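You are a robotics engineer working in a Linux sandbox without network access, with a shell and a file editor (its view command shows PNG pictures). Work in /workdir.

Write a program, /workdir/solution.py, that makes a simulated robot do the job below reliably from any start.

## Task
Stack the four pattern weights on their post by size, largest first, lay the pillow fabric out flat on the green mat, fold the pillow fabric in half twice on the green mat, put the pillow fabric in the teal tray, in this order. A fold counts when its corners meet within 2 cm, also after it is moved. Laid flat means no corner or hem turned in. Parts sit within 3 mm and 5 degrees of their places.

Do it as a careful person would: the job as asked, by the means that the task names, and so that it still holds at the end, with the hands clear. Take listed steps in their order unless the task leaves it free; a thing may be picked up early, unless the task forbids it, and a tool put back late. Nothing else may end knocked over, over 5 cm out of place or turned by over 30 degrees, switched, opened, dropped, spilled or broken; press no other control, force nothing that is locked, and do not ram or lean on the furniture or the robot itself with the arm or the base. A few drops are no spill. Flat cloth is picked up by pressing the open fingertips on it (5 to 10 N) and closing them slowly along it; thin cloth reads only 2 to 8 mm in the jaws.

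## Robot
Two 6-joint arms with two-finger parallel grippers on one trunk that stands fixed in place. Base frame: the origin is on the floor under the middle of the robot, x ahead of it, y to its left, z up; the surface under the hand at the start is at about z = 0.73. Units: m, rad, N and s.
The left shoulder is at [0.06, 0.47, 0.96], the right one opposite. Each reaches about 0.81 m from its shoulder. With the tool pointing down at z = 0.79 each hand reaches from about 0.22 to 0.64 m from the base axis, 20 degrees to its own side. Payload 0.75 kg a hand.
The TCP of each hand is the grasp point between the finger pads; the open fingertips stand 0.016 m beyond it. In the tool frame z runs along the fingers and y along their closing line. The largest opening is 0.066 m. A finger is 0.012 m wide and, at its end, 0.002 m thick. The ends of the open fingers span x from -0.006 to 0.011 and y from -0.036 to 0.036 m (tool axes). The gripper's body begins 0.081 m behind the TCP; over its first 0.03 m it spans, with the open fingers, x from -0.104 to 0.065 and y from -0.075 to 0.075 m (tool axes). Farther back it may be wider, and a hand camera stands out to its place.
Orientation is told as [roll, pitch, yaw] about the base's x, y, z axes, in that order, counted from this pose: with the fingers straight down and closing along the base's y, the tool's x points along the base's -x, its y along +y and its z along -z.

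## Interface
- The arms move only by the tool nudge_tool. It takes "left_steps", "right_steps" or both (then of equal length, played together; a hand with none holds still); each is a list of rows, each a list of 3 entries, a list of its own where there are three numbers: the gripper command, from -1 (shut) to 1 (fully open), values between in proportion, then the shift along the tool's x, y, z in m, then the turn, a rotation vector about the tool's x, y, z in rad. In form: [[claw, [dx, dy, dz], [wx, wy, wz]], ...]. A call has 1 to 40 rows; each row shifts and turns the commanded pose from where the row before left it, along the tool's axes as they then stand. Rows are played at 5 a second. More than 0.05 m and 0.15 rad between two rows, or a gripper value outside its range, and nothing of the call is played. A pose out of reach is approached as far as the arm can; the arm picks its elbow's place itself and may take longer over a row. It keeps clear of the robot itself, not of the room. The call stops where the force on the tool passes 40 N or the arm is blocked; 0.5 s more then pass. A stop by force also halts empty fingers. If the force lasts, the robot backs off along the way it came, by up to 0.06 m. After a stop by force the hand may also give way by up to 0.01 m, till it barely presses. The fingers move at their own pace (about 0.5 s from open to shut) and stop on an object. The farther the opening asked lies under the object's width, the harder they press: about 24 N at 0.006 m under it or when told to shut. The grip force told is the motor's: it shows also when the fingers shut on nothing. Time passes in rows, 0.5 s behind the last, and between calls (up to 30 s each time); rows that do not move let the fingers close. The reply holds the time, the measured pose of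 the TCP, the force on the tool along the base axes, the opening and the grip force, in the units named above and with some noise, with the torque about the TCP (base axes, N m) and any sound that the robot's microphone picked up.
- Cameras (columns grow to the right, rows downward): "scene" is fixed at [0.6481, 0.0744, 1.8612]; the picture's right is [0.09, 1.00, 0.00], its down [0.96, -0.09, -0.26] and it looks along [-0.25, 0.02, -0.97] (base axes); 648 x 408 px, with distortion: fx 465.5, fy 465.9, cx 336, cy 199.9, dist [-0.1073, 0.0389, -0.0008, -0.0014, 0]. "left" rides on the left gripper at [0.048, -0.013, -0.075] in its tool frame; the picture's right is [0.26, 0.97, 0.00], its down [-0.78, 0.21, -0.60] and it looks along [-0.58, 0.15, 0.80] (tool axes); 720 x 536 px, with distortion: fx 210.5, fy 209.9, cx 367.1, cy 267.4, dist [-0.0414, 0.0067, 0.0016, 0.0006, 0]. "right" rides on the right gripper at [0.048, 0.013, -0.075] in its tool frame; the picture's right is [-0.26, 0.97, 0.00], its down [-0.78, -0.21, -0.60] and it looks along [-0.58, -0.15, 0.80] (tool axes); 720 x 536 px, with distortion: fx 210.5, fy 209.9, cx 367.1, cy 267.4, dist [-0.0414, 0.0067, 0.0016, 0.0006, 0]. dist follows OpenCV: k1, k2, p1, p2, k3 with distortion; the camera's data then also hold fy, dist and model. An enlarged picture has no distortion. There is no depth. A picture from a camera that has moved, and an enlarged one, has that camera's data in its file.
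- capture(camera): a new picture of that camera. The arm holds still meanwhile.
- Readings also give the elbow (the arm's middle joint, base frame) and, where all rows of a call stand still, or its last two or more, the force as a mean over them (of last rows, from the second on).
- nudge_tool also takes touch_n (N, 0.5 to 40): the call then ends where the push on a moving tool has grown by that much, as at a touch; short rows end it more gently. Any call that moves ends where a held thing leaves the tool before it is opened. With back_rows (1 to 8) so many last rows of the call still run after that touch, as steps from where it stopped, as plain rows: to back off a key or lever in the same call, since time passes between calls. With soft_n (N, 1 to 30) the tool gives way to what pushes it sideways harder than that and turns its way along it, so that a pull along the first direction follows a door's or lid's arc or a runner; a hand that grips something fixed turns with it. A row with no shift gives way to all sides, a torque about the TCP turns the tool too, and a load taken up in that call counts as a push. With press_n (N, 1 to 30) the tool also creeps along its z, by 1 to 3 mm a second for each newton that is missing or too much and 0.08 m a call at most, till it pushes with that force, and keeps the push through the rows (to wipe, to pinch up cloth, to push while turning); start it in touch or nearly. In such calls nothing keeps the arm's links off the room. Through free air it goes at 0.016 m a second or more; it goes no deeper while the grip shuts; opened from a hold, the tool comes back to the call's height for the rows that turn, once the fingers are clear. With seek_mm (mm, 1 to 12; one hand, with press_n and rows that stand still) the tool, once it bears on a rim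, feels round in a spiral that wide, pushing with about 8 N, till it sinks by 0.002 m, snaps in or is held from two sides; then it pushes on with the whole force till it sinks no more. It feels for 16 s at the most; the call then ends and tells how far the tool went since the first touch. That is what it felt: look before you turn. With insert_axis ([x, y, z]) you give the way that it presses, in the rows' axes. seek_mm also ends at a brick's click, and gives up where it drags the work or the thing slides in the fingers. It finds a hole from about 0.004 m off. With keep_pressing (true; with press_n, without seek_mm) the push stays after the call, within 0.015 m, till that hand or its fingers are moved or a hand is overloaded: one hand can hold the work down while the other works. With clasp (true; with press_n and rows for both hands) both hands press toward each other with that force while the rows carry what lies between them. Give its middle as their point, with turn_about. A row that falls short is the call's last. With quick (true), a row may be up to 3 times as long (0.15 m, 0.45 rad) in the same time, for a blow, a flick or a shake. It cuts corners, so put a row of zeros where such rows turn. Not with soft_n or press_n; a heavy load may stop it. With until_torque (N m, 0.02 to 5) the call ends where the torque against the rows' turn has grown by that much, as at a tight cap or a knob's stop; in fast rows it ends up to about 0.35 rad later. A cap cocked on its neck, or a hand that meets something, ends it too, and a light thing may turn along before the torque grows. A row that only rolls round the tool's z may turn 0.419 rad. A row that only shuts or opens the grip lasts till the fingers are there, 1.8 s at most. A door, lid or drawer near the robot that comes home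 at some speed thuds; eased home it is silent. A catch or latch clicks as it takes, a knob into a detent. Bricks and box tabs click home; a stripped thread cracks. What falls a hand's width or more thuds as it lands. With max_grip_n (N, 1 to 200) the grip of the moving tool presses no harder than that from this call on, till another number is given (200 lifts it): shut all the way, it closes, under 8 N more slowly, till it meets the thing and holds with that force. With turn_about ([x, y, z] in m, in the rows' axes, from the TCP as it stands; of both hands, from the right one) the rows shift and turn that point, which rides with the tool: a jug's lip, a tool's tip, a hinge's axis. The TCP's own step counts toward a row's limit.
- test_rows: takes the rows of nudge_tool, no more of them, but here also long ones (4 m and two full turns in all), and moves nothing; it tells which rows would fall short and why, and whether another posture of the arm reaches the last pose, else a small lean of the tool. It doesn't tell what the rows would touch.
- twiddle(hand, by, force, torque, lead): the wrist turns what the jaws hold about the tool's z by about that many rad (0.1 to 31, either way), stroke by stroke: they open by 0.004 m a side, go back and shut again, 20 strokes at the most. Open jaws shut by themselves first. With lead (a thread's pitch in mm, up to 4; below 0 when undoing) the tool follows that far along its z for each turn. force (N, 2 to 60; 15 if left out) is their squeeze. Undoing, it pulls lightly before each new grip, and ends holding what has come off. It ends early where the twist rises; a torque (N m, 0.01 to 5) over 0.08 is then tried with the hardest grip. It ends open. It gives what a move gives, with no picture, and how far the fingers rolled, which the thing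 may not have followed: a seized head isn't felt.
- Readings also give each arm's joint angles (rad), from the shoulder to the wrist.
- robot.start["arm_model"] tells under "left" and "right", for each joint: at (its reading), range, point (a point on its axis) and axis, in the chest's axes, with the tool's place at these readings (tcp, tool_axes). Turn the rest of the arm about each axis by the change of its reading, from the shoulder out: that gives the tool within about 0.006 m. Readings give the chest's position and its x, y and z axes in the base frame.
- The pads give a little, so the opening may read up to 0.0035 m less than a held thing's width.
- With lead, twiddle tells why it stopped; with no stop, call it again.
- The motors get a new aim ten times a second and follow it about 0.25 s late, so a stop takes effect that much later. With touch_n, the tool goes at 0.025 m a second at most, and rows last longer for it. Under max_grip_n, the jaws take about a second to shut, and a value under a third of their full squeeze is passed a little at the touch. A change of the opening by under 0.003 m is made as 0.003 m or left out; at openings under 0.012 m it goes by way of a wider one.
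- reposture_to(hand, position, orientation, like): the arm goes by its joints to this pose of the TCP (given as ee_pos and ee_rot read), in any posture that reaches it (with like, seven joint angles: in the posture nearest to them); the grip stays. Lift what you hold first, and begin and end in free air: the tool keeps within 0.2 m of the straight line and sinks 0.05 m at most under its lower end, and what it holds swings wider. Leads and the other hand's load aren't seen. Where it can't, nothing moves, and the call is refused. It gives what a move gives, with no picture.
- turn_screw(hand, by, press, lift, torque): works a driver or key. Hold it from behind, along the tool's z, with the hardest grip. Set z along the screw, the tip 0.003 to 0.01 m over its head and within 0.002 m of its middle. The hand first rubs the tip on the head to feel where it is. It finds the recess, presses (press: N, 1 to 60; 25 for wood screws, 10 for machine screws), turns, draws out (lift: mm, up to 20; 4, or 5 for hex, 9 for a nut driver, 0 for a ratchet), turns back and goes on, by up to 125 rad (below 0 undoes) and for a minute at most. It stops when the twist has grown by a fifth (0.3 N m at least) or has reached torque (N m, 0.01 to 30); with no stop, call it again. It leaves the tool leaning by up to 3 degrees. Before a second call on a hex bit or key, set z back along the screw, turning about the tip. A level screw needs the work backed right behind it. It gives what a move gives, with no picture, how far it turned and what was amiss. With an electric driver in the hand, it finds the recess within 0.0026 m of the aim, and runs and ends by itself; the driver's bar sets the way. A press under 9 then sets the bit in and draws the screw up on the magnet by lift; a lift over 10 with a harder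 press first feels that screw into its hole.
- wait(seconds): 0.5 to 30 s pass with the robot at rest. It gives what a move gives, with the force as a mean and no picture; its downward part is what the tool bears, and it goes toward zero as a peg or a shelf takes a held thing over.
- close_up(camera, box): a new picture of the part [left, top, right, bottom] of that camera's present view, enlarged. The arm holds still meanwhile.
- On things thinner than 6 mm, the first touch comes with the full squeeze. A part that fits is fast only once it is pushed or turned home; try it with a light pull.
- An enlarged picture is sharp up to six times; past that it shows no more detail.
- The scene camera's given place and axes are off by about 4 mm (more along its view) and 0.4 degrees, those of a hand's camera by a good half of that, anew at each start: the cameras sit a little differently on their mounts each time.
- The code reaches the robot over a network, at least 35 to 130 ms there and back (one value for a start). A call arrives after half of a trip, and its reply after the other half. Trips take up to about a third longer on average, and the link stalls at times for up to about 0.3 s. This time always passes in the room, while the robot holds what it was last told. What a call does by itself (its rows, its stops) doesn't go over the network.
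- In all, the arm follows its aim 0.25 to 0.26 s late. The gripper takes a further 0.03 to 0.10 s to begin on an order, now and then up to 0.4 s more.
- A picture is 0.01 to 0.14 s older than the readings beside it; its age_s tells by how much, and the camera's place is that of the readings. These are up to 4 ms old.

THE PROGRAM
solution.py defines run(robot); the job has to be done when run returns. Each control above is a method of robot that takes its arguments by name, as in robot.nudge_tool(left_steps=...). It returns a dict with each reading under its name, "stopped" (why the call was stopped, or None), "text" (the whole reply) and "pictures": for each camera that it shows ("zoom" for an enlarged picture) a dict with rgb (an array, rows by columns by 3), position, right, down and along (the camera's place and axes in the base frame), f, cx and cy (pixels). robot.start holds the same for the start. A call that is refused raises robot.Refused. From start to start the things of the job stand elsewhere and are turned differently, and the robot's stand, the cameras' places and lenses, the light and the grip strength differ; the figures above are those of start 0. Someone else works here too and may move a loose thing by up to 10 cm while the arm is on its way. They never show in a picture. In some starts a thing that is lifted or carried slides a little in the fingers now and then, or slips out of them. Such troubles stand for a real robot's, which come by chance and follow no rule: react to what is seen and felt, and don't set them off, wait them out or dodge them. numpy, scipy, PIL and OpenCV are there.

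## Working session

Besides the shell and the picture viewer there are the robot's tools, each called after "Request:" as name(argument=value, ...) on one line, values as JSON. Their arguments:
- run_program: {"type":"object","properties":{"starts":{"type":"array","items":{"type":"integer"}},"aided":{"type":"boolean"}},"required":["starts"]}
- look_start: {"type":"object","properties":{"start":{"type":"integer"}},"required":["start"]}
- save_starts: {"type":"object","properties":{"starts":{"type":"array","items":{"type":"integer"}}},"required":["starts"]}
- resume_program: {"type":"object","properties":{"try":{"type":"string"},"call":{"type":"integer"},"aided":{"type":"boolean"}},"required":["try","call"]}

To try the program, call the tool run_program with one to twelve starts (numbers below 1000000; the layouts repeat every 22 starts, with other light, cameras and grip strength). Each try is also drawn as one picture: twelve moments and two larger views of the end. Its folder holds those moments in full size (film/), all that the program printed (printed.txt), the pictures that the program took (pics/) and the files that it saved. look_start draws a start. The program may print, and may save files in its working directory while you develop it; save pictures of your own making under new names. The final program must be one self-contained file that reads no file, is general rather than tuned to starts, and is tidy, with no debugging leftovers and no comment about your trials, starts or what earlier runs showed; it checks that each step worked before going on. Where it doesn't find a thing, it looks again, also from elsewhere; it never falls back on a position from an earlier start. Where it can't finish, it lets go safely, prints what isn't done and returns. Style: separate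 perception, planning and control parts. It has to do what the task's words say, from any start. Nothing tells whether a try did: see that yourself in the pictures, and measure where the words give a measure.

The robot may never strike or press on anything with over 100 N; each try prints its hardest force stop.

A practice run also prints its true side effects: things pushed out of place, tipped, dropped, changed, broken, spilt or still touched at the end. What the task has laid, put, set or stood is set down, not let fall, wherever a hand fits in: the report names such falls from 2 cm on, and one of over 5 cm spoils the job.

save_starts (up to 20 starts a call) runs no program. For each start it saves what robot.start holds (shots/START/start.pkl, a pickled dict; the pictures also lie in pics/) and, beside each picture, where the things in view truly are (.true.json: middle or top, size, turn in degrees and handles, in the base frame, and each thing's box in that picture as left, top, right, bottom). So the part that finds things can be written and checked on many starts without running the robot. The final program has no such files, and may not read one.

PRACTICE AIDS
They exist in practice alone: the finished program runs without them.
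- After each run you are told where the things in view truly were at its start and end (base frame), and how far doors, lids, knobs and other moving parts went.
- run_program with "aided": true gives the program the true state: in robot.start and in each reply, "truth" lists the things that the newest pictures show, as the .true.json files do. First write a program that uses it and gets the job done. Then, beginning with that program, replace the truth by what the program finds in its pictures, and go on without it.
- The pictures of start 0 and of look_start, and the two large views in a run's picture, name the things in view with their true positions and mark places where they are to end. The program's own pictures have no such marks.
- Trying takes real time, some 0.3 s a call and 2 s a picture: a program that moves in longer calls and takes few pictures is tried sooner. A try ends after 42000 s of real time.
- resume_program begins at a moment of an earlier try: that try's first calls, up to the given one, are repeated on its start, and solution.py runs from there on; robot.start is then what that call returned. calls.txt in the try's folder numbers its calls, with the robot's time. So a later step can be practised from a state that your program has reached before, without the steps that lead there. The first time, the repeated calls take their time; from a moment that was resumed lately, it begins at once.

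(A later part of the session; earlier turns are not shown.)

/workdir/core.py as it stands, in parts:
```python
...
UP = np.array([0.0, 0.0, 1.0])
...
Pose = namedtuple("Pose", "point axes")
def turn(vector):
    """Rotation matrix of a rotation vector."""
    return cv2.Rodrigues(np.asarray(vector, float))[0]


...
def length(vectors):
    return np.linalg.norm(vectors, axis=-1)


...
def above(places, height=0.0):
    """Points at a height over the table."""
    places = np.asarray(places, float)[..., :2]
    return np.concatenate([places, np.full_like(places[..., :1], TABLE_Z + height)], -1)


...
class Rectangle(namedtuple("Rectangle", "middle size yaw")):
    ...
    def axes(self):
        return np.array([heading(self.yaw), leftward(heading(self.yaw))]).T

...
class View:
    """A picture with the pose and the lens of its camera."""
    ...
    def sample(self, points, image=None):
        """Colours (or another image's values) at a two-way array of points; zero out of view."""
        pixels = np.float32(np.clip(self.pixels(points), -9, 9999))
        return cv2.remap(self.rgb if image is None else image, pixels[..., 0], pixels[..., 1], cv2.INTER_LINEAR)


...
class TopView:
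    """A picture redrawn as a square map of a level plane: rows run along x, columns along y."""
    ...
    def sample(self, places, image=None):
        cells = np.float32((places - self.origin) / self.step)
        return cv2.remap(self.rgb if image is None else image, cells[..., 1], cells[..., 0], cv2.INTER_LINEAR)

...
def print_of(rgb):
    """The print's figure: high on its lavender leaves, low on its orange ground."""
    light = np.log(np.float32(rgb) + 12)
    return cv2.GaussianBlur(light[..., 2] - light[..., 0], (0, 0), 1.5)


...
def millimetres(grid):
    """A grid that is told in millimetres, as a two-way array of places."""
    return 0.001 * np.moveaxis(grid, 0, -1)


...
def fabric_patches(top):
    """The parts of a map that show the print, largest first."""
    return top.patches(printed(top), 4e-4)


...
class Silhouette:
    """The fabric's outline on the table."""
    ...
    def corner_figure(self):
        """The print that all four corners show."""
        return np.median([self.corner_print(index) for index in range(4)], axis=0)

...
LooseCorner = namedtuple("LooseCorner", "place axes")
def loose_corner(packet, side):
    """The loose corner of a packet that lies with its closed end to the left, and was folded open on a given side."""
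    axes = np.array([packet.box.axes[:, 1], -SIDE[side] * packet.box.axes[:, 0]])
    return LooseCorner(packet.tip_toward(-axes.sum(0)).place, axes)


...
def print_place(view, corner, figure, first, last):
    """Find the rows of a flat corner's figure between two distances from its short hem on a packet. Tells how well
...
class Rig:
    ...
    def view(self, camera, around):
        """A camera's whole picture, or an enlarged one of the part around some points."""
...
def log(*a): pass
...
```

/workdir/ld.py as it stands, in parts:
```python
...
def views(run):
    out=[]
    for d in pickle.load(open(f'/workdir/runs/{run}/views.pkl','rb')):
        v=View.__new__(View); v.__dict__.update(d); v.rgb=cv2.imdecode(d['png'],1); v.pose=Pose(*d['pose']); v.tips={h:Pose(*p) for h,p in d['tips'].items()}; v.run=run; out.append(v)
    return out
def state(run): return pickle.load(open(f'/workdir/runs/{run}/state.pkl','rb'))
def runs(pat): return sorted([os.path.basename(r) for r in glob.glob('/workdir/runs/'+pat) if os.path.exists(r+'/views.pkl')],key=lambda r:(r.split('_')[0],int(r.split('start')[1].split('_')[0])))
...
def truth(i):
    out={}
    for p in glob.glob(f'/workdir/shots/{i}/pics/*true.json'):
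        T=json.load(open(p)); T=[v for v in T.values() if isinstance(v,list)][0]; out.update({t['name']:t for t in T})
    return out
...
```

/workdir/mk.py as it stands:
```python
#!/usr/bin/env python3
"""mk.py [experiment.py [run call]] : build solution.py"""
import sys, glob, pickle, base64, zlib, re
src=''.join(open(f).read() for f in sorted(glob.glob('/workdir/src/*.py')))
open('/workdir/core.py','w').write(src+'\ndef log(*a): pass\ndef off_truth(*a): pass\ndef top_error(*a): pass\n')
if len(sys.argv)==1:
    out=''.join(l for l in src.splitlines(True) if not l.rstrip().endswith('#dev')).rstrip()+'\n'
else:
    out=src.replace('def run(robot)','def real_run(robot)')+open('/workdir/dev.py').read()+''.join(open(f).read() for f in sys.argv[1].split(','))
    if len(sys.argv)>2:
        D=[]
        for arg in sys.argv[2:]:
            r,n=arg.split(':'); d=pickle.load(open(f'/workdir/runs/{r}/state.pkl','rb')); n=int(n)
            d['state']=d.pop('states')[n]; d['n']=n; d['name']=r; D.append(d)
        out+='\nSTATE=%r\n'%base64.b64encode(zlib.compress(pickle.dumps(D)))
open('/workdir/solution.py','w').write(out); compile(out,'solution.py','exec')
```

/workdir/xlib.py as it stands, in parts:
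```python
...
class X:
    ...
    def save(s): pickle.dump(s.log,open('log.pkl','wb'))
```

```bash
cd /workdir; cat tmp/gapchk.py; cat tmp/gapset.py; cat dev.py | head -170
```

```text
import sys; sys.path.insert(0,'/workdir')
from ld import *
import core,time; core.log=lambda *a:0
from multiprocessing import Pool
D=pickle.load(open('/workdir/tmp/gap.pkl','rb'))
def load(d):
    V=[]
    for x in d['views']:
        v=View.__new__(View); v.__dict__.update(x); v.rgb=cv2.imdecode(x['rgb'],1); v.pose=Pose(*x['pose']); V.append(v)
    return V,LooseCorner(*d['corner']),d['fig']
def one(d):
    V,c,f=load(d); t=time.time(); U=core.uppermost_corner(V,c,f)
    return [np.nan]*4 if U is None else [*(1000*c.axes@(U-d['C'][0])[:2]),1000*(U-d['C'][0])[2],time.time()-t]
if __name__=='__main__':
    e=np.array(Pool(2).map(one,D)); ok=length(e[:,:3])<30; print(len(e),np.isfinite(e[:,0]).sum(),ok.sum(),e[ok].mean(0),e[ok].std(0))
import sys,re; sys.path.insert(0,'/workdir')
from ld import *
def sil(v,mid,R=.32,h=.003):
    top=TopView(v,mid,R,.001,h); return Silhouette(top,fabric_patches(top)[0])
def cases(*pats):
    for r in sum((runs(p+'_*') for p in pats),[]):
        L=open(f'runs/{r}/log.txt').read().splitlines(); num=lambda l:int(l[1:].split()[0])
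        G=[num(l) for l in L if 'NOTE gap' in l]
        if not G: continue
        V={v.n:v for v in views(r)}; off=state(r)['keep']['off']; C=lambda v:(np.array(v.truth['pillow fabric']['own_corners'])+off)
        fl=[num(l) for l in L if 'NOTE FLAT' in l]
        if fl: flat=V[fl[0]]
        else: flat={v.n:v for v in views('133_start22')}[[int(l[1:].split()[0]) for l in open('runs/133_start22/log.txt') if 'NOTE FLAT' in l][0]]
        flat=sil(flat,np.array(flat.truth['pillow fabric']['own_corners']).mean(0)[:2])
        for n in G:
            hv=[V[k] for k in sorted(V) if k<=n and V[k].hand][-2:]; sv=[V[k] for k in sorted(V) if k<=n and not V[k].hand][-1]
            floor=0.004*(hv[0].hand=='left')
            S=sil(sv,np.array(sv.truth['pillow fabric']['centre'][:2]),.2,floor+.003)
            yield r,n,flat,S,hv,C(hv[1]),floor
if __name__=='__main__':
    ss=lambda v:'['+','.join(f'{x:3.0f}' for x in v)+']'
    for r,n,flat,S,hv,C,floor in cases(*sys.argv[1:]):
        corner=loose_corner(S,'right'); fig=flat.corner_figure()
        U=uppermost_corner(hv,corner,fig); loc=lambda q:1000*corner.axes@(q[:2]-C[2,:2])
        out=[]
        for v in hv:
            top=TopView(v,corner.place,0.06,0.0005,floor+0.003); rim=top.outline(fabric_patches(top)[0]); rim=rim[length(rim-corner.place)<0.03]
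            T=np.array([rim[np.argmin(rim@(np.array(w)@corner.axes))] for w in ((1,.35),(1,1),(.35,1))]); out.append(T)
        est=[round(1000*length((lambda P:P[:,None]-P[None])(np.vstack([above(T,floor+.001),U]))).max()) for T in out] if U is not None else None
        print(r[:3],r[-2:],n,'true',round(1000*length(C[:,None]-C[None]).max()),est,'c0',ss(loc(C[0])),'c3',ss(loc(C[3])),'U',U is not None and ss(loc(U)),'T',*[ss(loc(t)) for t in out[0]])


# ---------------------------------------------------------------- development hooks
import pickle, time, base64, zlib, traceback
np.set_printoptions(precision=4, suppress=True, linewidth=220)
_LOG = open('log.txt', 'w'); _VIEWS = []; _T0 = time.time()
def log(*a): print(f'[{Spy.n} {Spy.t:.0f}s {time.time()-_T0:.0f}r]', *a, file=_LOG, flush=True)
class Spy:
    n = 0; t = 0.; truth = {}; rig = None; states = {}
    def __init__(s, robot): s._r = robot; s.start = robot.start; s.Refused = robot.Refused; Spy.truth = {t['name']: t for t in robot.start.get('truth', [])}
    def __getattr__(s, name):
        def call(**kw):
            Spy.n += 1
            r = getattr(s._r, name)(**kw); Spy.t = r.get('t', Spy.t)
            Spy.truth.update({t['name']: t for t in r.get('truth', [])})
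            extra = [l for l in r['text'].split('\n') if not l.startswith(('t:', 'left_', 'right_', 'chest', 'left joints', 'right joints', 'taken', 'stops so far')) and 'of its own' not in l]
            if extra: log('   >>', name, extra)
            if Spy.rig is not None:
                d = {k: v for k, v in Spy.rig.__dict__.items() if k in ('command', 'aim', 'lead', 'jaws', 'reading', 'adrift')}
                if 't' in r: d['reading'] = r
                d['reading'] = {k: v for k, v in d['reading'].items() if k not in ('pictures', 'truth', 'text', 'arm_model')}
                d['command'] = {h: tuple(p) for h, p in d['command'].items()}
                Spy.states[Spy.n] = pickle.dumps(d)
            return r
        return call
def _spy_view(name):
    plain = getattr(Rig, name)
    def f(self, *a, **k):
        v = plain(self, *a, **k)
        _VIEWS.append(dict(n=Spy.n, kind=name, hand=a[0] if a and isinstance(a[0], str) else None, pose=tuple(v.pose), focal=v.focal, centre=v.centre, distortion=v.distortion,
                           png=cv2.imencode('.jpg', v.rgb, [cv2.IMWRITE_JPEG_QUALITY, 96, cv2.IMWRITE_JPEG_SAMPLING_FACTOR, cv2.IMWRITE_JPEG_SAMPLING_FACTOR_444])[1], tips={h: tuple(self.tip(h)) for h in HANDS}, opening={h: self.opening(h) for h in HANDS}, truth=dict(Spy.truth)))
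        return v
    setattr(Rig, name, f)
_spy_view('hand_view'); _spy_view('scene_view')
_plain_init = Rig.__init__
def _init(self, robot): _plain_init(self, robot); Spy.rig = self
Rig.__init__ = _init
def where(rig, *hands):
    for h in hands or HANDS:
        t, g = rig.tip(h), rig.goal(h)
        log('  ', h, t.point, 'err', (1000 * (t.point - g.point)).round(1), np.degrees(turn_vector(t.axes @ g.axes.T)).round(1), 'F', rig.reading[h + '_wrist_force'], 'o', rig.opening(h), 'q', rig.angles(h).round(2))
def fab():
    f = Spy.truth.get('pillow fabric')
    if f: log('   fabric', f['own_corners'], 'open', f['lies_open'], 'top', f['top_z'], {k: v for k, v in f.items() if k not in ('name', 'corners', 'own_corners', 'lies_open', 'top_z', 'centre')}); return np.array(f['own_corners'])
def off_truth(name, p):
    name = {0.058: 'large', 0.05: 'medium', 0.042: 'small', 0.034: 'tiny'}[name] + ' pattern weight' if not isinstance(name, str) else {'basket': 'remnant basket', 'weight tray': 'pattern weight tray'}.get(name, name)
    if name in Spy.truth and 'off' in KEEP: return 'off', (1000 * (p - KEEP['off'][:2] - Spy.truth[name]['centre'][:2])).round(1).tolist(), Spy.truth[name]['centre'][2]
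KEEP = {}
def restore(robot):
    D = pickle.loads(zlib.decompress(base64.b64decode(STATE)))
    key = lambda r: np.r_[r['t'], r['left_ee_pos'], r['right_ee_pos']]
    d = min(D, key=lambda d: np.abs(key(pickle.loads(d['state'])['reading']) - key(robot.start)).sum()); Spy.which = D.index(d) if 0 else [x is d for x in D].index(True)
    log('resumed', d['name'], d['n'], key(pickle.loads(d['state'])['reading']) - key(robot.start))
    real = robot.start; robot.start = d['start']
    for p in robot.start['pictures'].values(): p['rgb'] = np.zeros(p['rgb'], np.uint8)
    rig = Rig(robot); rig.__dict__.update(pickle.loads(d['state'])); rig.command = {h: Pose(*p) for h, p in rig.command.items()}
    for h in HANDS: rig.arms[h].errors = d['errors'][h]
    rig.gains = d.get('gains', rig.gains)
    rig.scene.pose = Pose(*d['scene']); Spy.n = d['n']; KEEP.update(d['keep'])
    return rig, Rectangle(*KEEP['mat'])
def run(robot):
    spy = Spy(robot)
    try: main(spy)
    except BaseException: log(traceback.format_exc()); print(traceback.format_exc()[-600:])
    rig = Spy.rig; st = dict(spy.start); st['pictures'] = {c: {**p, 'rgb': p['rgb'].shape} for c, p in st['pictures'].items()}
    pickle.dump(dict(start=st, states=Spy.states, errors={h: rig.arms[h].errors for h in HANDS}, scene=tuple(rig.scene.pose), gains=rig.gains, keep=KEEP), open('state.pkl', 'wb'))
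    pickle.dump(_VIEWS, open('views.pkl', 'wb')); log('end')
FOCALS=[465,328,323,335,377,316,358,452,301,287,336,358,420,373,321,294,409,330,454,510,494,323]
def variant(rig, starts):
    return int(np.argmin([abs(FOCALS[s] + 0.5 - rig.scene.focal[0]) for s in starts]))
def true_obstacles():
    out = []; off = KEEP['off'][:2]
    for name, size, h in (('teal tray', None, 0.04), ('remnant basket', None, 0.06), ('pattern weight tray', None, 0.012), ('weight post', 0.088, 0.012), ('weight post', 0.05, 0.084)):
        t = Spy.truth.get(name)
        if t: out.append(Obstacle(Rectangle.around(Rectangle(np.array(t['centre'][:2]) + off, np.array([size, size] if size else t['size'][:2]), 0 if size else np.radians(t['yaw'])).corners), h))
        else: log('no truth of', name)
    return out
def gaps():
    if not Spy.truth: return
    C = np.array(Spy.truth['pillow fabric']['own_corners']); D = 1000 * length(C[:, None] - C[None]); log('   GAPS', [int(D[a, b]) for a, b in ((0, 1), (1, 2), (2, 3), (3, 0), (0, 2), (1, 3))])

def held_corners(rig):
    if not Spy.truth: return ''
    C=np.array(Spy.truth['pillow fabric']['own_corners'])+KEEP['off']
    return ' '.join(f"{h[0]}{np.argmin(d)}:{1000*d.min():.0f}" for h in HANDS for d in [length(C-rig.tip(h).point)])
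def tip_error(rig,h,tip):
    if not Spy.truth: return tip
    C=np.array(Spy.truth['pillow fabric']['own_corners'])+KEEP['off']; k=np.argmin(C[:,2]); top=rig.tip(OTHER[h]).point
    return str((1000*(top[2]-C[:,2])).round().astype(int).tolist()).replace(' ','')+('None' if tip is None else str((1000*(tip-C[k])@turn(bearing(rig.arms[h].outward(top))*UP)).round().astype(int).tolist()).replace(' ',''))
def which_corner(tip):
    if not Spy.truth: return ''
    d=length(TC()-tip.place); return f'c{np.argmin(d)}:{1000*d.min():.0f}'
def TC(): return np.array(Spy.truth['pillow fabric']['own_corners'])[:,:2]+KEEP['off'][:2]
def cg(tag=''):
    if not Spy.truth: return
    C=np.array(Spy.truth['pillow fabric']['own_corners']); C=1000*(C-[0,0,.73]); D=length(C[:,None]-C[None])
    if D.max()>200: out=pairs()
    else: out=[int(D.max())]+(C-[*C[:,:2].mean(0),0]).round().astype(int).tolist()
    log('NOTE',tag+str(out).replace(' ',''))
def mark():
    if Spy.truth: C=np.array(Spy.truth['pillow fabric']['own_corners']); k=sorted(np.argsort(C[:,2])[:2],key=lambda i:C[i,1]); KEEP['mark']=(k,C[k,:2])
def moved():
    if Spy.truth: k,B=KEEP['mark']; log('NOTE mv'+str((1000*(np.array(Spy.truth['pillow fabric']['own_corners'])[k,:2]-B)).round().astype(int).tolist()).replace(' ',''))
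def top_error(place):
    if not Spy.truth: return ''
    C=np.array(Spy.truth['pillow fabric']['own_corners'])+KEEP['off']; k=np.argmax(C[:,2]-(length(C[:,:2]-place)>0.06))
    return str((1000*(place-C[k,:2])).round().astype(int).tolist()).replace(' ','')
def resumed(robot):
    rig,mat=restore(robot); table=Table(mat); view=rig.scene_view()
    for name,t in (('teal tray','teal tray'),('basket','remnant basket'),('weight tray','pattern weight tray')):
        table.see_vessel(view,name,np.array(Spy.truth[t]['centre'][:2]) if t in Spy.truth else np.array([.65,.33]),0.1)
    survey(rig,table); return rig,table
def polar(tag):
    f=Spy.truth['pillow fabric']; C=1000*np.array(f['own_corners']); m=C[:,:2].mean(0); r=unit(m-1000*np.array(f['centre'][:2]))
    P=(C[:,:2]-m)@np.array([r,leftward(r)]).T; s=lambda v:str(v.round().astype(int).tolist()).replace(' ','')
    log('NOTE',tag,int(length(C[:,None]-C[None]).max()),'r'+s(P[:,0]),'t'+s(P[:,1]),'z'+s(C[:,2]-730))
def modes(tag):
    if not Spy.truth: return
    f=Spy.truth['pillow fabric']; C=1000*np.array(f['own_corners']); m=C[:,:2].mean(0); r=unit(m-1000*np.array(f['centre'][:2]))
    P=(C[:,:2]-m)@np.array([r,leftward(r)*KEEP.get('tsign',1)]).T; s=lambda v:str(v.round().astype(int).tolist()).replace(' ','')
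    M=np.array([[1,-1,-1,1],[-1,-1,1,1],[1,-1,1,-1]])/2   # half c0c3 - c1c2, inner - outer, skew
    log('NOTE',tag,int(length(C[:,None]-C[None]).max()),'r'+s(M@P[:,0])+'t'+s(M@P[:,1])+'z%d'%(C[:,2].max()-730))
def TC3(): return 1000*np.array(Spy.truth['pillow fabric']['own_corners'])
def ss(v): return str(np.round(v).astype(int).tolist()).replace(' ','')
def pairs(): C=TC3(); return ss(C[0]-C[1])+ss(C[3]-C[2])
P=dict(b1=0.002,t1=0.,bl=0.002,br=0.002,inset=0.025,lean=0.5,swing=0)
CHOICES={}
def draw(rig):
    rng=KEEP.setdefault('rng',np.random.default_rng(int(rig.scene.focal[0]*100)+KEEP.get('seed',0)))
    for k,v in CHOICES.items(): P[k]=v[rng.integers(len(v))]
    log('NOTE P',' '.join(f'{k}={P[k]}' for k in CHOICES))
def swing_test(rig,fold):
    g={h:rig.goal(h) for h in HANDS}
    if P['swing'] and fold is FIRST_FOLD and g['left'].point[2]>0.85:
        cg('pre'); rig.move({h:[raised(shifted(g[h],[d,0]),0.02) for d in [0,-0.092]*4] for h in HANDS},speed=0.24,rest=4); rig.move(g,speed=0.1,rest=3)
def true_slant():
    if not Spy.truth: return ''
    d=TC()[1]-TC()[3]; return np.sign(d[0]*d[1])
def halves():
    C=TC3(); j=int(np.argsort(length(C-C[0]))[1]); KEEP['H']=np.array([1 if i in (0,j) else -1 for i in range(4)]); KEEP['L']=np.array([1 if i in (0,4-j) else -1 for i in range(4)])
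    KEEP['L']*=1 if KEEP['L']@C[:,2]>0 else -1
def md(tag,r):
    """modes along r (from the crease to the ends) and t (from the first crease to the hems): half, outer-inner, skew"""
    C=TC3(); r=unit(np.array(r,float)); t=leftward(r); t=t*np.sign(t@(C[:,:2].mean(0)-1000*np.array(Spy.truth['pillow fabric']['centre'][:2])))
    H=KEEP['H']*(1 if KEEP['H']@C[:,2]>0 else -1); M=np.array([H,KEEP['L'],[1,-1,1,-1]])/2
    log('NOTE',tag,int(length(C[:,None]-C[None]).max()),'r'+ss(M@C[:,:2]@r)+'t'+ss(M@C[:,:2]@t)+'z'+ss(C[:,2]-730))
def two(tag):
    if not Spy.truth: return
    C=TC3(); j=np.argsort(length(C-C[0]))[1]; k,l=[i for i in (1,2,3) if i!=j]; log('NOTE',tag,f'0-{j}'+ss(C[0]-C[j])+f'{k}-{l}'+ss(C[k]-C[l]))

def relate():
    if not Spy.truth: return
    C=TC3(); k=np.argsort(C[:,0]); mv=sorted(k[:2],key=lambda i:C[i,2]); low=mv[0]; st=sorted(k[2:],key=lambda i:abs(i-low)==2)
    KEEP['rel']=[(st[1],st[0]),(mv[1],st[0]),(mv[0],st[0])]; log('NOTE near',ss(C[mv[0]]-C[mv[1]]))
def shot(rig,h):
    if not Spy.truth: return
    rig.hand_view(h); C=TC3(); log('NOTE',*[ss(C[a]-C[b]) for a,b in KEEP['rel'][1:]])

def note_gap(corner,Q):
    loc=lambda q:1000*np.r_[corner.axes@(q[:2]-Q[1,:2]),q[2]-TABLE_Z]; wide=lambda C:round(1000*length(C[:,None]-C[None]).max())
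    if Spy.truth: C=TC3()/1000+KEEP['off']; log('NOTE gap',wide(Q),ss(loc(Q[0])),'true',wide(C),ss([loc(c) for c in C]))
    else: log('NOTE gap',wide(Q),ss([loc(c) for c in Q]))

def true_rise(tip):
    if not Spy.truth: return ''
    k=np.argmin(length(TC()-tip.place)); return f'c{k}z{TC3()[k,2]-730:.0f}'
```

```bash
cd /workdir; ./mk.py >/dev/null; cat > tmp/gapset2.py <<'E'
import sys,re; sys.path.insert(0,'/workdir')
from ld import *
import core; core.log=lambda *a:0
def sil(v,mid,R=.32,h=.003):
    top=TopView(v,mid,R,.001,h); return Silhouette(top,fabric_patches(top)[0])
out=[]
for r in runs('164_*')+runs('169_*'):
    L=open(f'runs/{r}/log.txt').read().splitlines(); num=lambda l:int(l[1:].split()[0])
    G=[num(l) for l in L if 'NOTE ruck' in l]
    if not G: continue
    V={v.n:v for v in views(r)}; off=state(r)['keep']['off']; C=lambda v:(np.array(v.truth['pillow fabric']['own_corners'])+off)
    fl=[num(l) for l in L if 'NOTE FLAT' in l]; figs={}
    sides=[(num(l),l.split('NOTE ')[1].split()[0]) for l in L if re.search(r'NOTE (left|right) 0-',l)]
    for n in G:
        f=max(k for k in fl if k<n)
        if f not in figs:
            fv=V[max(k for k in V if k<=f and not V[k].hand)]
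            figs[f]=sil(fv,np.array(fv.truth['pillow fabric']['own_corners']).mean(0)[:2]).corner_figure()
        hv=[V[k] for k in sorted(V) if k<=n and V[k].hand][-2:]; sv=[V[k] for k in sorted(V) if k<=n and not V[k].hand][-1]
        floor=0.004*(hv[0].hand=='left')
        S=sil(sv,np.array(sv.truth['pillow fabric']['centre'][:2]),.2,floor+.003)
        side=[s for k,s in sides if k<n][-1]; corner=loose_corner(S,side)
        out.append(dict(run=r,n=n,views=[dict(rgb=v.png,pose=tuple(v.pose),focal=v.focal,centre=v.centre,distortion=v.distortion,hand=v.hand) for v in hv],corner=tuple(corner),fig=figs[f],C=C(hv[1]),floor=floor))
pickle.dump(out,open('tmp/gap2.pkl','wb')); print(len(out))
E
time python3 tmp/gapset2.py; nproc
```

```text
116
2
real	0m13.566s
user	0m12.638s
sys	0m0.939s
```

```bash
cd /workdir; cat > tmp/gapchk2.py <<'E'
import sys; sys.path.insert(0,'/workdir')
from ld import *
import core,time; core.log=lambda *a:0
from multiprocessing import Pool
D=pickle.load(open('/workdir/tmp/gap2.pkl','rb'))
def load(d):
    V=[]
    for x in d['views']:
        v=View.__new__(View); v.__dict__.update(x); v.rgb=cv2.imdecode(x['rgb'],1); v.pose=Pose(*x['pose']); V.append(v)
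    return V,LooseCorner(*d['corner']),d['fig']
def upper(views, corner, figure, mode):
    def surface(along, across, yaw, height, sag, curl, flap, droop=0.):
        rows, columns = grid = np.mgrid[:60, :36]
        slopes = (np.interp(rows, [19, 25, 41, 47], [curl, sag, sag, 0.0])
                  + flap * np.interp(rows, [19, 25], [1, 0]) * np.interp(columns, [0, 24], [1, 0]))
        short, rise = (np.cumsum(part[::-1], axis=0)[::-1] for part in (1 - np.cos(slopes), np.sin(slopes)))
        narrow=0*short
        if mode>=2:
            sl=droop*np.interp(columns,[19,25],[1,0])*np.interp(rows,[0,22,44],[1,1,0] if mode==2 else [0,1,0] if mode==3 else [1,.5,0])
            narrow, r2 = (np.cumsum(part[:,::-1], axis=1)[:,::-1] for part in (1 - np.cos(sl), np.sin(sl))); rise=rise+r2
        places = millimetres(grid + np.array([along + short, across + narrow])) @ corner.axes @ turn(yaw * UP)[:2, :2]
        return above(corner.place + places) + 0.001 * (height + rise[..., None]) * UP
    def misfit(shape):
        shown = [print_of(view.sample(surface(*shape))) for view in views]
        return -np.mean([np.corrcoef(seen[part].ravel(), figure[part].ravel())[0, 1]
                         for seen, part in product(shown, (np.s_[2:16, 2:18], np.s_[2:25, 2:36], np.s_[2:60, 2:36]))])
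    nearer, farther = (print_place(views[0], corner, figure, first, first + 40)[0] for first in (45, 85))
    flat = print_place(views[0], corner, figure, 26, 76)[1:]
    if mode==0: starts=[min((flat + rest for rest in product((4, 8, 12, 16), (-0.4, -0.1, 0.2), np.arange(-0.5, 1.3, 0.25), (0,))),key=misfit)]
    else: starts=[min((flat + rest for rest in product((4, 8, 12, 16), (-0.4, -0.1, 0.2,0.5), curls, (0,),*[(0,)]*(mode>=2))),key=misfit) for curls in ((-1,-0.75,-0.5,-0.25),(0,.25,.5,.75,1,1.25))]
    fits=[]
    for first in map(np.array,starts):
        simplex = np.vstack([first, first + np.diag([1.5, 1.5, 0.04, 2, 0.15, 0.15, 0.2,0.2][:len(first)])])
        fits.append(minimize(misfit, first, method="Nelder-Mead", options=dict(initial_simplex=simplex, xatol=0.01)))
    fit=min(fits,key=lambda f:f.fun)
    return surface(*fit.x)[0, 0], -fit.fun, min(nearer-0.7,farther-0.56), fit.x
def one(a):
    d,mode=a; V,c,f=load(d); t=time.time(); U,s,r,x=upper(V,c,f,mode)
    k=np.argmin(length(d['C']-U)); 
    # the true uppermost corner is not known by index: take the index used by the first view
    return [s,r,time.time()-t,*(1000*c.axes@(U-d['C'][k])[:2]),1000*(U-d['C'][k])[2],k,*x[3:7]]
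if __name__=='__main__':
    for mode in map(int,sys.argv[1:]):
        e=np.array(Pool(2).map(one,[(d,mode) for d in D])); np.save(f'tmp/gm{mode}.npy',e); ok=e[:,1]>0
        print(mode,'score',e[ok,0].mean().round(3),np.sort(e[ok,0])[:8].round(2),'err',e[ok,3:6].mean(0).round(1),e[ok,3:6].std(0).round(1),'t',e[:,2].mean().round(1))
E
time python3 tmp/gapchk2.py 0 1 2 3 4
```

```text
0 score 0.927 [0.55 0.78 0.79 0.8  0.81 0.84 0.85 0.85] err [0.4 0.6 2.7] [2.8 2.  4.2] t 0.4
1 score 0.929 [0.55 0.79 0.83 0.83 0.84 0.85 0.85 0.87] err [0.1 0.6 2.1] [2.3 2.  3.7] t 0.7
2 score 0.936 [0.58 0.81 0.83 0.85 0.86 0.88 0.89 0.91] err [0.8 1.2 2.5] [2.7 2.3 3.7] t 0.9
3 score 0.934 [0.55 0.8  0.83 0.84 0.86 0.86 0.87 0.89] err [0.  0.6 1.5] [2.3 1.9 3.3] t 0.9
4 score 0.937 [0.6  0.79 0.85 0.87 0.88 0.89 0.89 0.89] err [1.2 2.  3.5] [2.7 2.7 5.4] t 0.9
real	3m43.546s
user	7m15.209s
sys	0m0.425s
```

```bash
cd /workdir; python3 - <<'E'
import numpy as np,pickle
np.set_printoptions(precision=2,suppress=True,linewidth=200)
D=pickle.load(open('tmp/gap2.pkl','rb')); M={m:np.load(f'tmp/gm{m}.npy') for m in (0,1,3)}
for i,d in enumerate(D):
    if M[0][i,0]<0.87 or np.linalg.norm(M[0][i,3:6])>9:
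        C=d['C']; print(d['run'],d['n'],'true',round(1000*np.linalg.norm(C[:,None]-C[None],axis=-1).max()),*[f"| {M[m][i,0]:.2f} {M[m][i,3:6].round()}" for m in M], round(M[0][i,1],2))
E
```

```text
164_start220 238 true 166 | 0.60 [13. -8.  4.] | 0.60 [13. -8.  4.] | 0.63 [ 11. -12.  -0.] -0.19
164_start222 568 true 25 | 0.81 [17. -3. 16.] | 0.90 [-3.  1. -1.] | 0.92 [-3.  1. -3.] 0.11
164_start223 907 true 22 | 0.85 [ 3. -3.  4.] | 0.85 [ 3. -3.  2.] | 0.86 [ 3. -3.  1.] 0.21
164_start224 222 true 26 | 0.93 [3. 4. 8.] | 0.93 [3. 4. 8.] | 0.94 [2. 3. 6.] 0.11
164_start225 243 true 14 | 0.86 [1. 2. 5.] | 0.87 [-0.  2.  1.] | 0.94 [ 1.  2. -1.] 0.17
164_start225 325 true 11 | 0.84 [-3.  3.  0.] | 0.84 [-3.  3.  0.] | 0.87 [-2.  2. -4.] 0.18
164_start225 760 true 53 | 0.52 [-5.  9. 16.] | 0.75 [  4.   6. -10.] | 0.84 [ 4.  5. -6.] -0.11
164_start227 765 true 31 | 0.55 [14.  7. 12.] | 0.55 [14.  7. 12.] | 0.55 [13.  7. 11.] 0.16
169_start243 275 true 12 | 0.78 [-0. -2. 15.] | 0.83 [ 1. -2. -1.] | 0.83 [ 2. -2. -2.] 0.09
169_start248 388 true 28 | 0.85 [4. 1. 8.] | 0.85 [4. 1. 8.] | 0.86 [4. 1. 6.] 0.23
169_start248 404 true 16 | 0.80 [ 5. -1. 13.] | 0.83 [ 2. -1.  3.] | 0.84 [ 2. -1. -2.] 0.21
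169_start248 418 true 20 | 0.88 [-4.  1. 10.] | 0.88 [-4.  1. 10.] | 0.89 [-3.  0.  8.] 0.21
169_start248 434 true 15 | 0.89 [-5.  3.  8.] | 0.89 [-5.  3.  8.] | 0.91 [-4.  2.  5.] 0.22
169_start251 347 true 31 | 0.79 [ 7.  3. 15.] | 0.79 [ 7.  3. 15.] | 0.80 [ 4.  3. -6.] 0.01
```

```bash
cd /workdir; sed -n '/NOTE depth/,/layers/p' runs/169_start242/log.txt | cut -c1-260 | head -50; echo; sed -n '/NOTE depth/,/layers/p' runs/169_start246/log.txt | cut -c1-260 | head -40; cat src/50_rig.py
```

```text
[512 728s 1962r] NOTE depth 18
[513 736s 1965r] NOTE near [-10,14,-12]
[515 738s 1969r]    left [0.3106 0.0861 0.7335] err [ 1.2 -0.9  4.6] [-0.4 -0.2 -0.1] F [-2.2, 5.4, 16.8] o 0.0528 q [0.92 0.6  1.88 0.34 0.45 2.16]
[515 738s 1969r]    right [ 0.3062 -0.0296  0.7335] err [1.2 1.3 5.9] [ 0.5 -0.1 -0. ] F [-2.6, -8.3, 16.5] o 0.0528 q [ 0.97  0.66  1.79  0.57  0.39 -1.09]
[517 742s 1989r] PINCHED left 0.0021
[518 742s 1990r] PINCHED right 0.0038
[520 743s 1993r]    left [0.3386 0.0817 0.7336] err [ 0.  -1.9  2.5] [-0.2 -0.1 -0.2] F [-4.1, 3.2, 10.4] o 0.0021 q [0.87 0.64 1.79 0.33 0.51 2.13]
[524 748s 2006r]    left [0.3055 0.0866 0.7336] err [ 2.6 -0.8  4.7] [-0.3 -0.3 -0.1] F [-2.5, 4.3, 16.4] o 0.0546 q [0.93 0.59 1.89 0.34 0.44 2.18]
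[525 750s 2009r]    >> nudge_tool ['stopped in row 4 (left hand): the force on the tool passed its limit at 52 N (the readings are from after the stop); the commanded pose is now the measured one']
[525 750s 2009r] STOP stopped in row 4 (left hand): the force on the tool passed its limit at 52 N (the readings are from after the stop); the commanded pose is now the measured one
[526 751s 2013r] PINCHED left 0.0024
[528 752s 2016r]    left [0.3309 0.0843 0.7323] err [-2.  -0.4  1.1] [-0.  -0.  -0.2] F [-1.8, 2.2, 7.1] o 0.0024 q [0.88 0.63 1.82 0.34 0.49 2.14]
[529 754s 2020r]    left [0.3323 0.0838 0.7324] err [-0.7 -1.   3.4] [-0.3  0.  -0.1] F [-3.3, 5.1, 12.7] o 0.0024 q [0.88 0.63 1.81 0.35 0.49 2.13]
[534 759s 2035r]    left [0.3009 0.086  0.7335] err [ 2.  -2.4  4.5] [-0.3 -0.3  0.1] F [1.2, 0.7, 13.2] o 0.0546 q [0.94 0.58 1.9  0.34 0.44 2.19]
[535 761s 2039r]    >> nudge_tool ['stopped in row 4 (left hand): the force on the tool passed its limit at 47 N (the readings are from after the stop); the commanded pose is now the measured one']
[535 761s 2039r] STOP stopped in row 4 (left hand): the force on the tool passed its limit at 47 N (the readings are from after the stop); the commanded pose is now the measured one
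[536 763s 2043r] PINCHED left 0.0021
[538 764s 2047r]    left [0.327  0.0841 0.7324] err [ 1.  -0.4  1.1] [-0.5 -0.2  0.5] F [-3.3, 3.2, 6.9] o 0.0021 q [0.89 0.62 1.83 0.35 0.47 2.15]
[539 765s 2049r]    left [0.3272 0.084  0.7324] err [ 1.2 -0.5  3.3] [-0.5 -0.2  0.1] F [-4.0, 6.7, 12.6] o 0.0024 q [0.89 0.62 1.83 0.35 0.47 2.14]
[544 770s 2064r]    left [0.3077 0.0855 0.7337] err [ 2.8 -1.2  4.7] [-0.4 -0.3  0.1] F [-1.7, 4.7, 14.8] o 0.0539 q [0.93 0.59 1.89 0.34 0.45 2.18]
[545 772s 2068r]    >> nudge_tool ['stopped in row 4 (left hand): the force on the tool passed its limit at 48 N (the readings are from after the stop); the commanded pose is now the measured one']
[545 772s 2068r] STOP stopped in row 4 (left hand): the force on the tool passed its limit at 48 N (the readings are from after the stop); the commanded pose is now the measured one
[546 774s 2073r] PINCHED left 0.001
[548 775s 2077r]    left [0.3338 0.0842 0.7325] err [1.4 1.  1.3] [-0.4  0.   0.7] F [-2.3, 3.8, 6.5] o 0.001 q [0.88 0.63 1.81 0.35 0.49 2.14]
[549 776s 2080r]    left [0.3349 0.0828 0.7324] err [ 2.6 -0.3  3.3] [-0.7 -0.2  0.5] F [-2.6, 4.5, 8.6] o 0.001 q [0.88 0.63 1.81 0.35 0.48 2.13]
[551 779s 2089r] NOTE MISHAP the jaws get no clean hold of all layers

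[164 247s 717r] NOTE depth 32
[165 254s 720r] NOTE near [8,0,-1]
[167 257s 725r]    left [0.3146 0.0554 0.7321] err [ 2.  -3.9  3.8] [-0.6 -0.2  0.1] F [0.6, 1.9, 10.1] o 0.0542 q [0.93 0.65 1.76 0.34 0.48 2.23]
[167 257s 725r]    right [ 0.3102 -0.0568  0.7339] err [3.7 2.7 5.6] [ 0.6 -0.4 -0.5] F [-1.2, -6.2, 16.8] o 0.0544 q [ 0.92  0.65  1.82  0.61  0.4  -1.27]
[168 258s 727r]    left [0.3149 0.0555 0.732 ] err [ 2.3 -3.9  6.1] [-0.5 -0.1  0.2] F [-3.2, 5.3, 20.0] o 0.0544 q [0.92 0.66 1.76 0.34 0.48 2.24]
[170 262s 750r] PINCHED left 0.0038
[171 262s 752r] PINCHED right 0.0085
[173 264s 758r]    right [ 0.3381 -0.0564  0.7339] err [-1.9  5.5  3. ] [ 0.5 -0.3  0.3] F [-3.7, -0.5, 5.8] o 0.0085 q [ 0.86  0.69  1.74  0.59  0.45 -1.31]
[177 269s 774r]    right [ 0.3044 -0.0607  0.7335] err [2.6 0.7 5. ] [ 0.3 -0.  -0.8] F [-3.5, -7.8, 15.4] o 0.054 q [ 0.92  0.64  1.85  0.61  0.39 -1.27]
[178 273s 785r]    >> nudge_tool ['stopped in row 8 (right hand): the held thing left the tool; the commanded pose is now the measured one']
[178 273s 785r] STOP stopped in row 8 (right hand): the held thing left the tool; the commanded pose is now the measured one
[180 275s 791r] PINCHED right 0.002
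[182 276s 796r]    right [ 0.3299 -0.0591  0.7325] err [-2.4  0.7  1.7] [0.2 0.2 0.1] F [-2.3, -4.8, 8.2] o 0.0022 q [ 0.87  0.67  1.77  0.6   0.45 -1.3 ]
[183 277s 798r]    right [ 0.3302 -0.0589  0.7326] err [-2.   0.9  3.7] [0.3 0.2 0.2] F [-5.3, -8.5, 12.2] o 0.0023 q [ 0.87  0.68  1.77  0.61  0.45 -1.31]
[188 283s 817r]    right [ 0.2995 -0.0609  0.7335] err [2.8 0.4 4.9] [ 0.3  0.1 -0.6] F [-2.9, -5.7, 15.6] o 0.0542 q [ 0.93  0.63  1.86  0.62  0.39 -1.28]
[189 285s 822r]    >> nudge_tool ['stopped in row 6 (right hand): the force on the tool passed its limit at 53 N (the readings are from after the stop); the commanded pose is now the measured one']
[189 285s 822r] STOP stopped in row 6 (right hand): the force on the tool passed its limit at 53 N (the readings are from after the stop); the commanded pose is now the measured one
[190 287s 828r] PINCHED right 0.002
[192 288s 832r]    right [ 0.3276 -0.0592  0.7329] err [-0.8  1.   2. ] [-0.  -0.1  0.7] F [-2.5, -4.0, 7.6] o 0.002 q [ 0.88  0.67  1.77  0.59  0.44 -1.3 ]
[193 289s 834r]    right [ 0.3289 -0.0575  0.7331] err [0.6 2.6 3.7] [ 0.4 -0.4  0.8] F [-1.9, -2.9, 7.0] o 0.002 q [ 0.88  0.67  1.77  0.6   0.44 -1.32]
[198 295s 853r]    right [ 0.3068 -0.058   0.734 ] err [4.8 3.8 5.5] [ 0.8 -0.3 -0.4] F [1.9, -0.8, 12.4] o 0.054 q [ 0.92  0.64  1.84  0.63  0.39 -1.3 ]
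[200 300s 867r] PINCHED right 0.002
[202 301s 872r]    right [ 0.3331 -0.0582  0.7342] err [3.1 1.7 3.3] [0.2 0.1 0. ] F [0.4, 0.3, 3.2] o 0.002 q [ 0.87  0.68  1.76  0.59  0.45 -1.29]
[204 304s 887r] NOTE MISHAP the jaws get no clean hold of all layers
# ========================================================================= control

class Rig:
    """The robot, moved by true fingertip poses and seen through calibrated cameras."""

    ROWS_A_SECOND = 5
    ROWS_A_CALL = 40
    # Friction leaves each joint about this far behind its command (rad), and weight this far beyond.
    LAG = np.array([0.003, 0.010, 0.008, 0.002, 0.003, 0.004])
    DROOP = np.array([0.0, 0.010, 0.008, 0.0, 0.0, 0.0])

    def __init__(self, robot):
        self.robot = robot
        self.reading = start = robot.start
        chest = Pose(np.array(start["chest position"]), np.array(start["chest axes"]).T)
        self.arms = {hand: ArmModel(start["arm_model"][hand], chest) for hand in HANDS}
        self.gains = {name: colour_gains(View(start["pictures"][name])) for name in ("scene", *HANDS)}
        self.cameras = {name: View(start["pictures"][name], gains) for name, gains in self.gains.items()}
        self.scene = self.cameras["scene"]
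        self.command = {hand: self.read_pose(hand) for hand in HANDS}
        self.aim = {hand: self.angles(hand) for hand in HANDS}
        self.lead = {hand: np.zeros(6) for hand in HANDS}
        self.jaws = {hand: FULL_OPENING for hand in HANDS}
        self.adrift = set(HANDS)
        for hand, arm in self.arms.items():
            tool, camera = self.read_pose(hand), self.cameras[hand].pose
            arm.mount = Pose((camera.point - tool.point) @ tool.axes - FINGERTIP, tool.axes.T @ camera.axes)

    # ---- readings

    def read_pose(self, hand):
        axes = Rotation.from_euler("xyz", self.reading[hand + "_ee_rot"]).as_matrix() @ TOOL_DOWN
        return Pose(np.array(self.reading[hand + "_ee_pos"]), axes)

    def angles(self, hand):
        """The joint angles, refined by the pose reading, which has more digits."""
        arm = self.arms[hand]
        told = np.array(self.reading[hand + "_joint angles"])[arm.JOINTS]
        refined, miss = arm.solve(self.read_pose(hand), told, arm.read_pose, ease=0.0, bent=False)
        return refined if miss < 3e-4 else told

    def tip(self, hand):
        return self.arms[hand].tip_pose(self.angles(hand))

    def goal(self, hand):
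        """The fingertip pose last asked for."""
        return self.arms[hand].tip_pose(self.aim[hand])

    def miss(self, hand):
        return np.clip(self.goal(hand).point - self.tip(hand).point, -0.006, 0.006)

    def opening(self, hand):
        return self.reading[hand + "_opening"]

    def holds(self, hand):
        return self.jaws[hand] < self.opening(hand) - 0.0012

    def push(self, hand):
        """How hard the hand bears down."""
        return self.reading[hand + "_wrist_force"][2]

    # ---- cameras

    def view(self, camera, around):
        """A camera's whole picture, or an enlarged one of the part around some points."""
        if around is None:
            picture = self.robot.capture(camera=camera)["pictures"][camera]
        else:
            picture = self.robot.close_up(camera=camera, box=self.cameras[camera].box_around(around))["pictures"]["zoom"]
        view = View(picture, self.gains[camera])
        view.pose = self.cameras[camera].pose
        return view

    def hand_view(self, hand, around=None):
        self.cameras[hand].pose = self.arms[hand].camera_pose(self.angles(hand))
        return self.view(hand, around)

    def scene_view(self, around=None):
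        return self.view("scene", around)

    # ---- motion

    def move(self, paths, speed=0.2, jaws=None, rest=0, **options):
        """Lead the fingertips of one or both hands through poses, in step; False if stopped on the way."""
        arms = [self.arms[hand] for hand in paths]
        rows = [np.array([self.aim[hand] for hand in paths])]
        for goals in zip(*([path] if isinstance(path, Pose) else path for path in paths.values())):
            rows.extend(plan_leg(arms, rows[-1], goals, speed / self.ROWS_A_SECOND))
        return self.follow(dict(zip(paths, np.swapaxes(rows[1:] + rows[-1:] * rest, 0, 1))), jaws, **options)

    def steer(self, hand, pose, speed=0.06):
        """Move to a pose, aiming past it by as much as the hand has missed its last goal."""
        return self.move({hand: Pose(pose.point + self.miss(hand), pose.axes)}, speed)

    def set_jaws(self, jaws, rows=1, rest=0, **options):
        """Open or shut the jaws, evenly over some rows, with the arms still."""
        return self.play({hand: [self.command[hand]] * (rows + rest) for hand in jaws}, jaws, rows, **options)

    def follow(self, tracks, jaws=None, **options):
        """Play joint tracks, commanding each joint ahead of its aim by what friction holds it back."""
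        for hand in sorted(self.adrift.intersection(tracks)):
            if self.goal(hand).point[2] > TABLE_Z + 0.025:
                self.anchor(hand, self.aim[hand])
        commands = {hand: [] for hand in tracks}
        for hand, track in tracks.items():
            for angles in track:
                self.lead[hand] = np.clip(self.lead[hand] + 3 * (angles - self.aim[hand]), -self.LAG, self.LAG)
                self.aim[hand] = angles
                commands[hand].append(self.arms[hand].read_pose(angles + self.lead[hand] - self.DROOP))
        return self.play(commands, jaws or {}, **options)

    def swing(self, hand, pose):
        """Go to a pose in free air by the joints: rows cannot lead the wrist through its straight posture."""
        if not self.anchor(hand, self.arms[hand].solve(pose, self.aim[hand] * [1, 1, 1, 0, 1, 0], bent=False)[0]):
            raise Mishap("an arm cannot take its posture")

    def anchor(self, hand, angles):
        """Set an arm's command outright. Rows are relative to it, and it is unknown at first and after a stop."""
        pose = self.arms[hand].read_pose(angles - self.DROOP)
        orientation = Rotation.from_matrix(pose.axes @ TOOL_DOWN).as_euler("xyz")
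        try:
            self.reading = self.robot.reposture_to(hand=hand, position=pose.point.tolist(),
                                                   orientation=orientation.tolist(),
                                                   like=np.insert(angles, 2, 0.0).tolist())
        except self.robot.Refused:
            log('NOTE REFUSED', traceback.format_exc()[-200:].strip().splitlines()[-1])  #dev
            return False
        self.command[hand], self.aim[hand] = pose, angles
        self.adrift.discard(hand)
        return True

    def play(self, commands, jaws, jaw_rows=None, **options):
        """Go through commanded TCP poses; False if stopped by force or by the end of the reach.

        Soft things that settle in the jaws also end a call, so the rest is then played on."""
        total = len(next(iter(commands.values())))
        widths = {hand: np.interp(np.arange(total) + 1, [0, jaw_rows or total],
                                  [self.jaws[hand], jaws.get(hand, self.jaws[hand])]) for hand in commands}
        self.jaws.update(jaws)
        done = 0
        while done < total:
            rows, origins = self.rows_for(commands, widths, done)
            self.reading = self.robot.nudge_tool(**rows, **options)
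            if not self.reading["stopped"] and "out of reach" not in self.reading["text"]:
                done = origins[-1] + 1
                continue
            log('STOP', self.reading["stopped"])  #dev
            self.adrift.update(HANDS)
            settled = re.search(r"row (\d+).*left the tool", self.reading["text"])
            for hand in commands if settled else HANDS:
                self.command[hand] = self.arms[hand].read_pose(self.angles(hand) - self.DROOP)
            if not settled:
                for hand in HANDS:
                    self.aim[hand], self.lead[hand] = self.angles(hand), np.zeros(6)
                return False
            done = origins[min(int(settled[1]), len(origins)) - 1]
        return True

    def rows_for(self, commands, widths, first):
        """The rows of one call, from a given pose on, and the pose that each row leads toward."""
        rows, origins = {hand + "_steps": [] for hand in commands}, []
        for index in range(first, len(next(iter(commands.values())))):
            legs = {hand: (self.command[hand], poses[index]) for hand, poses in commands.items()}
            parts = 1 + int(max(max(length(end.point - begin.point) / 0.0495,
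                                    length(turn_vector(begin.axes.T @ end.axes)) / 0.149)
                                for begin, end in legs.values()))
            if len(origins) + parts > self.ROWS_A_CALL:
                break
            origins += [index] * parts
            for (hand, leg), part in product(legs.items(), range(1, parts + 1)):
                last, pose = self.command[hand], blend(*leg, part / parts)
                rows[hand + "_steps"].append([float(np.clip(2 * widths[hand][index] / FULL_OPENING - 1, -1, 1)),
                                              ((pose.point - last.point) @ last.axes).round(7).tolist(),
                                              turn_vector(last.axes.T @ pose.axes).round(7).tolist()])
                self.command[hand] = pose
        return rows, origins
```

```bash
cd /workdir; R=0.25 python3 tmp/hv.py 169 4 242:512-546 246:164-200
```

```text
(no output)
```

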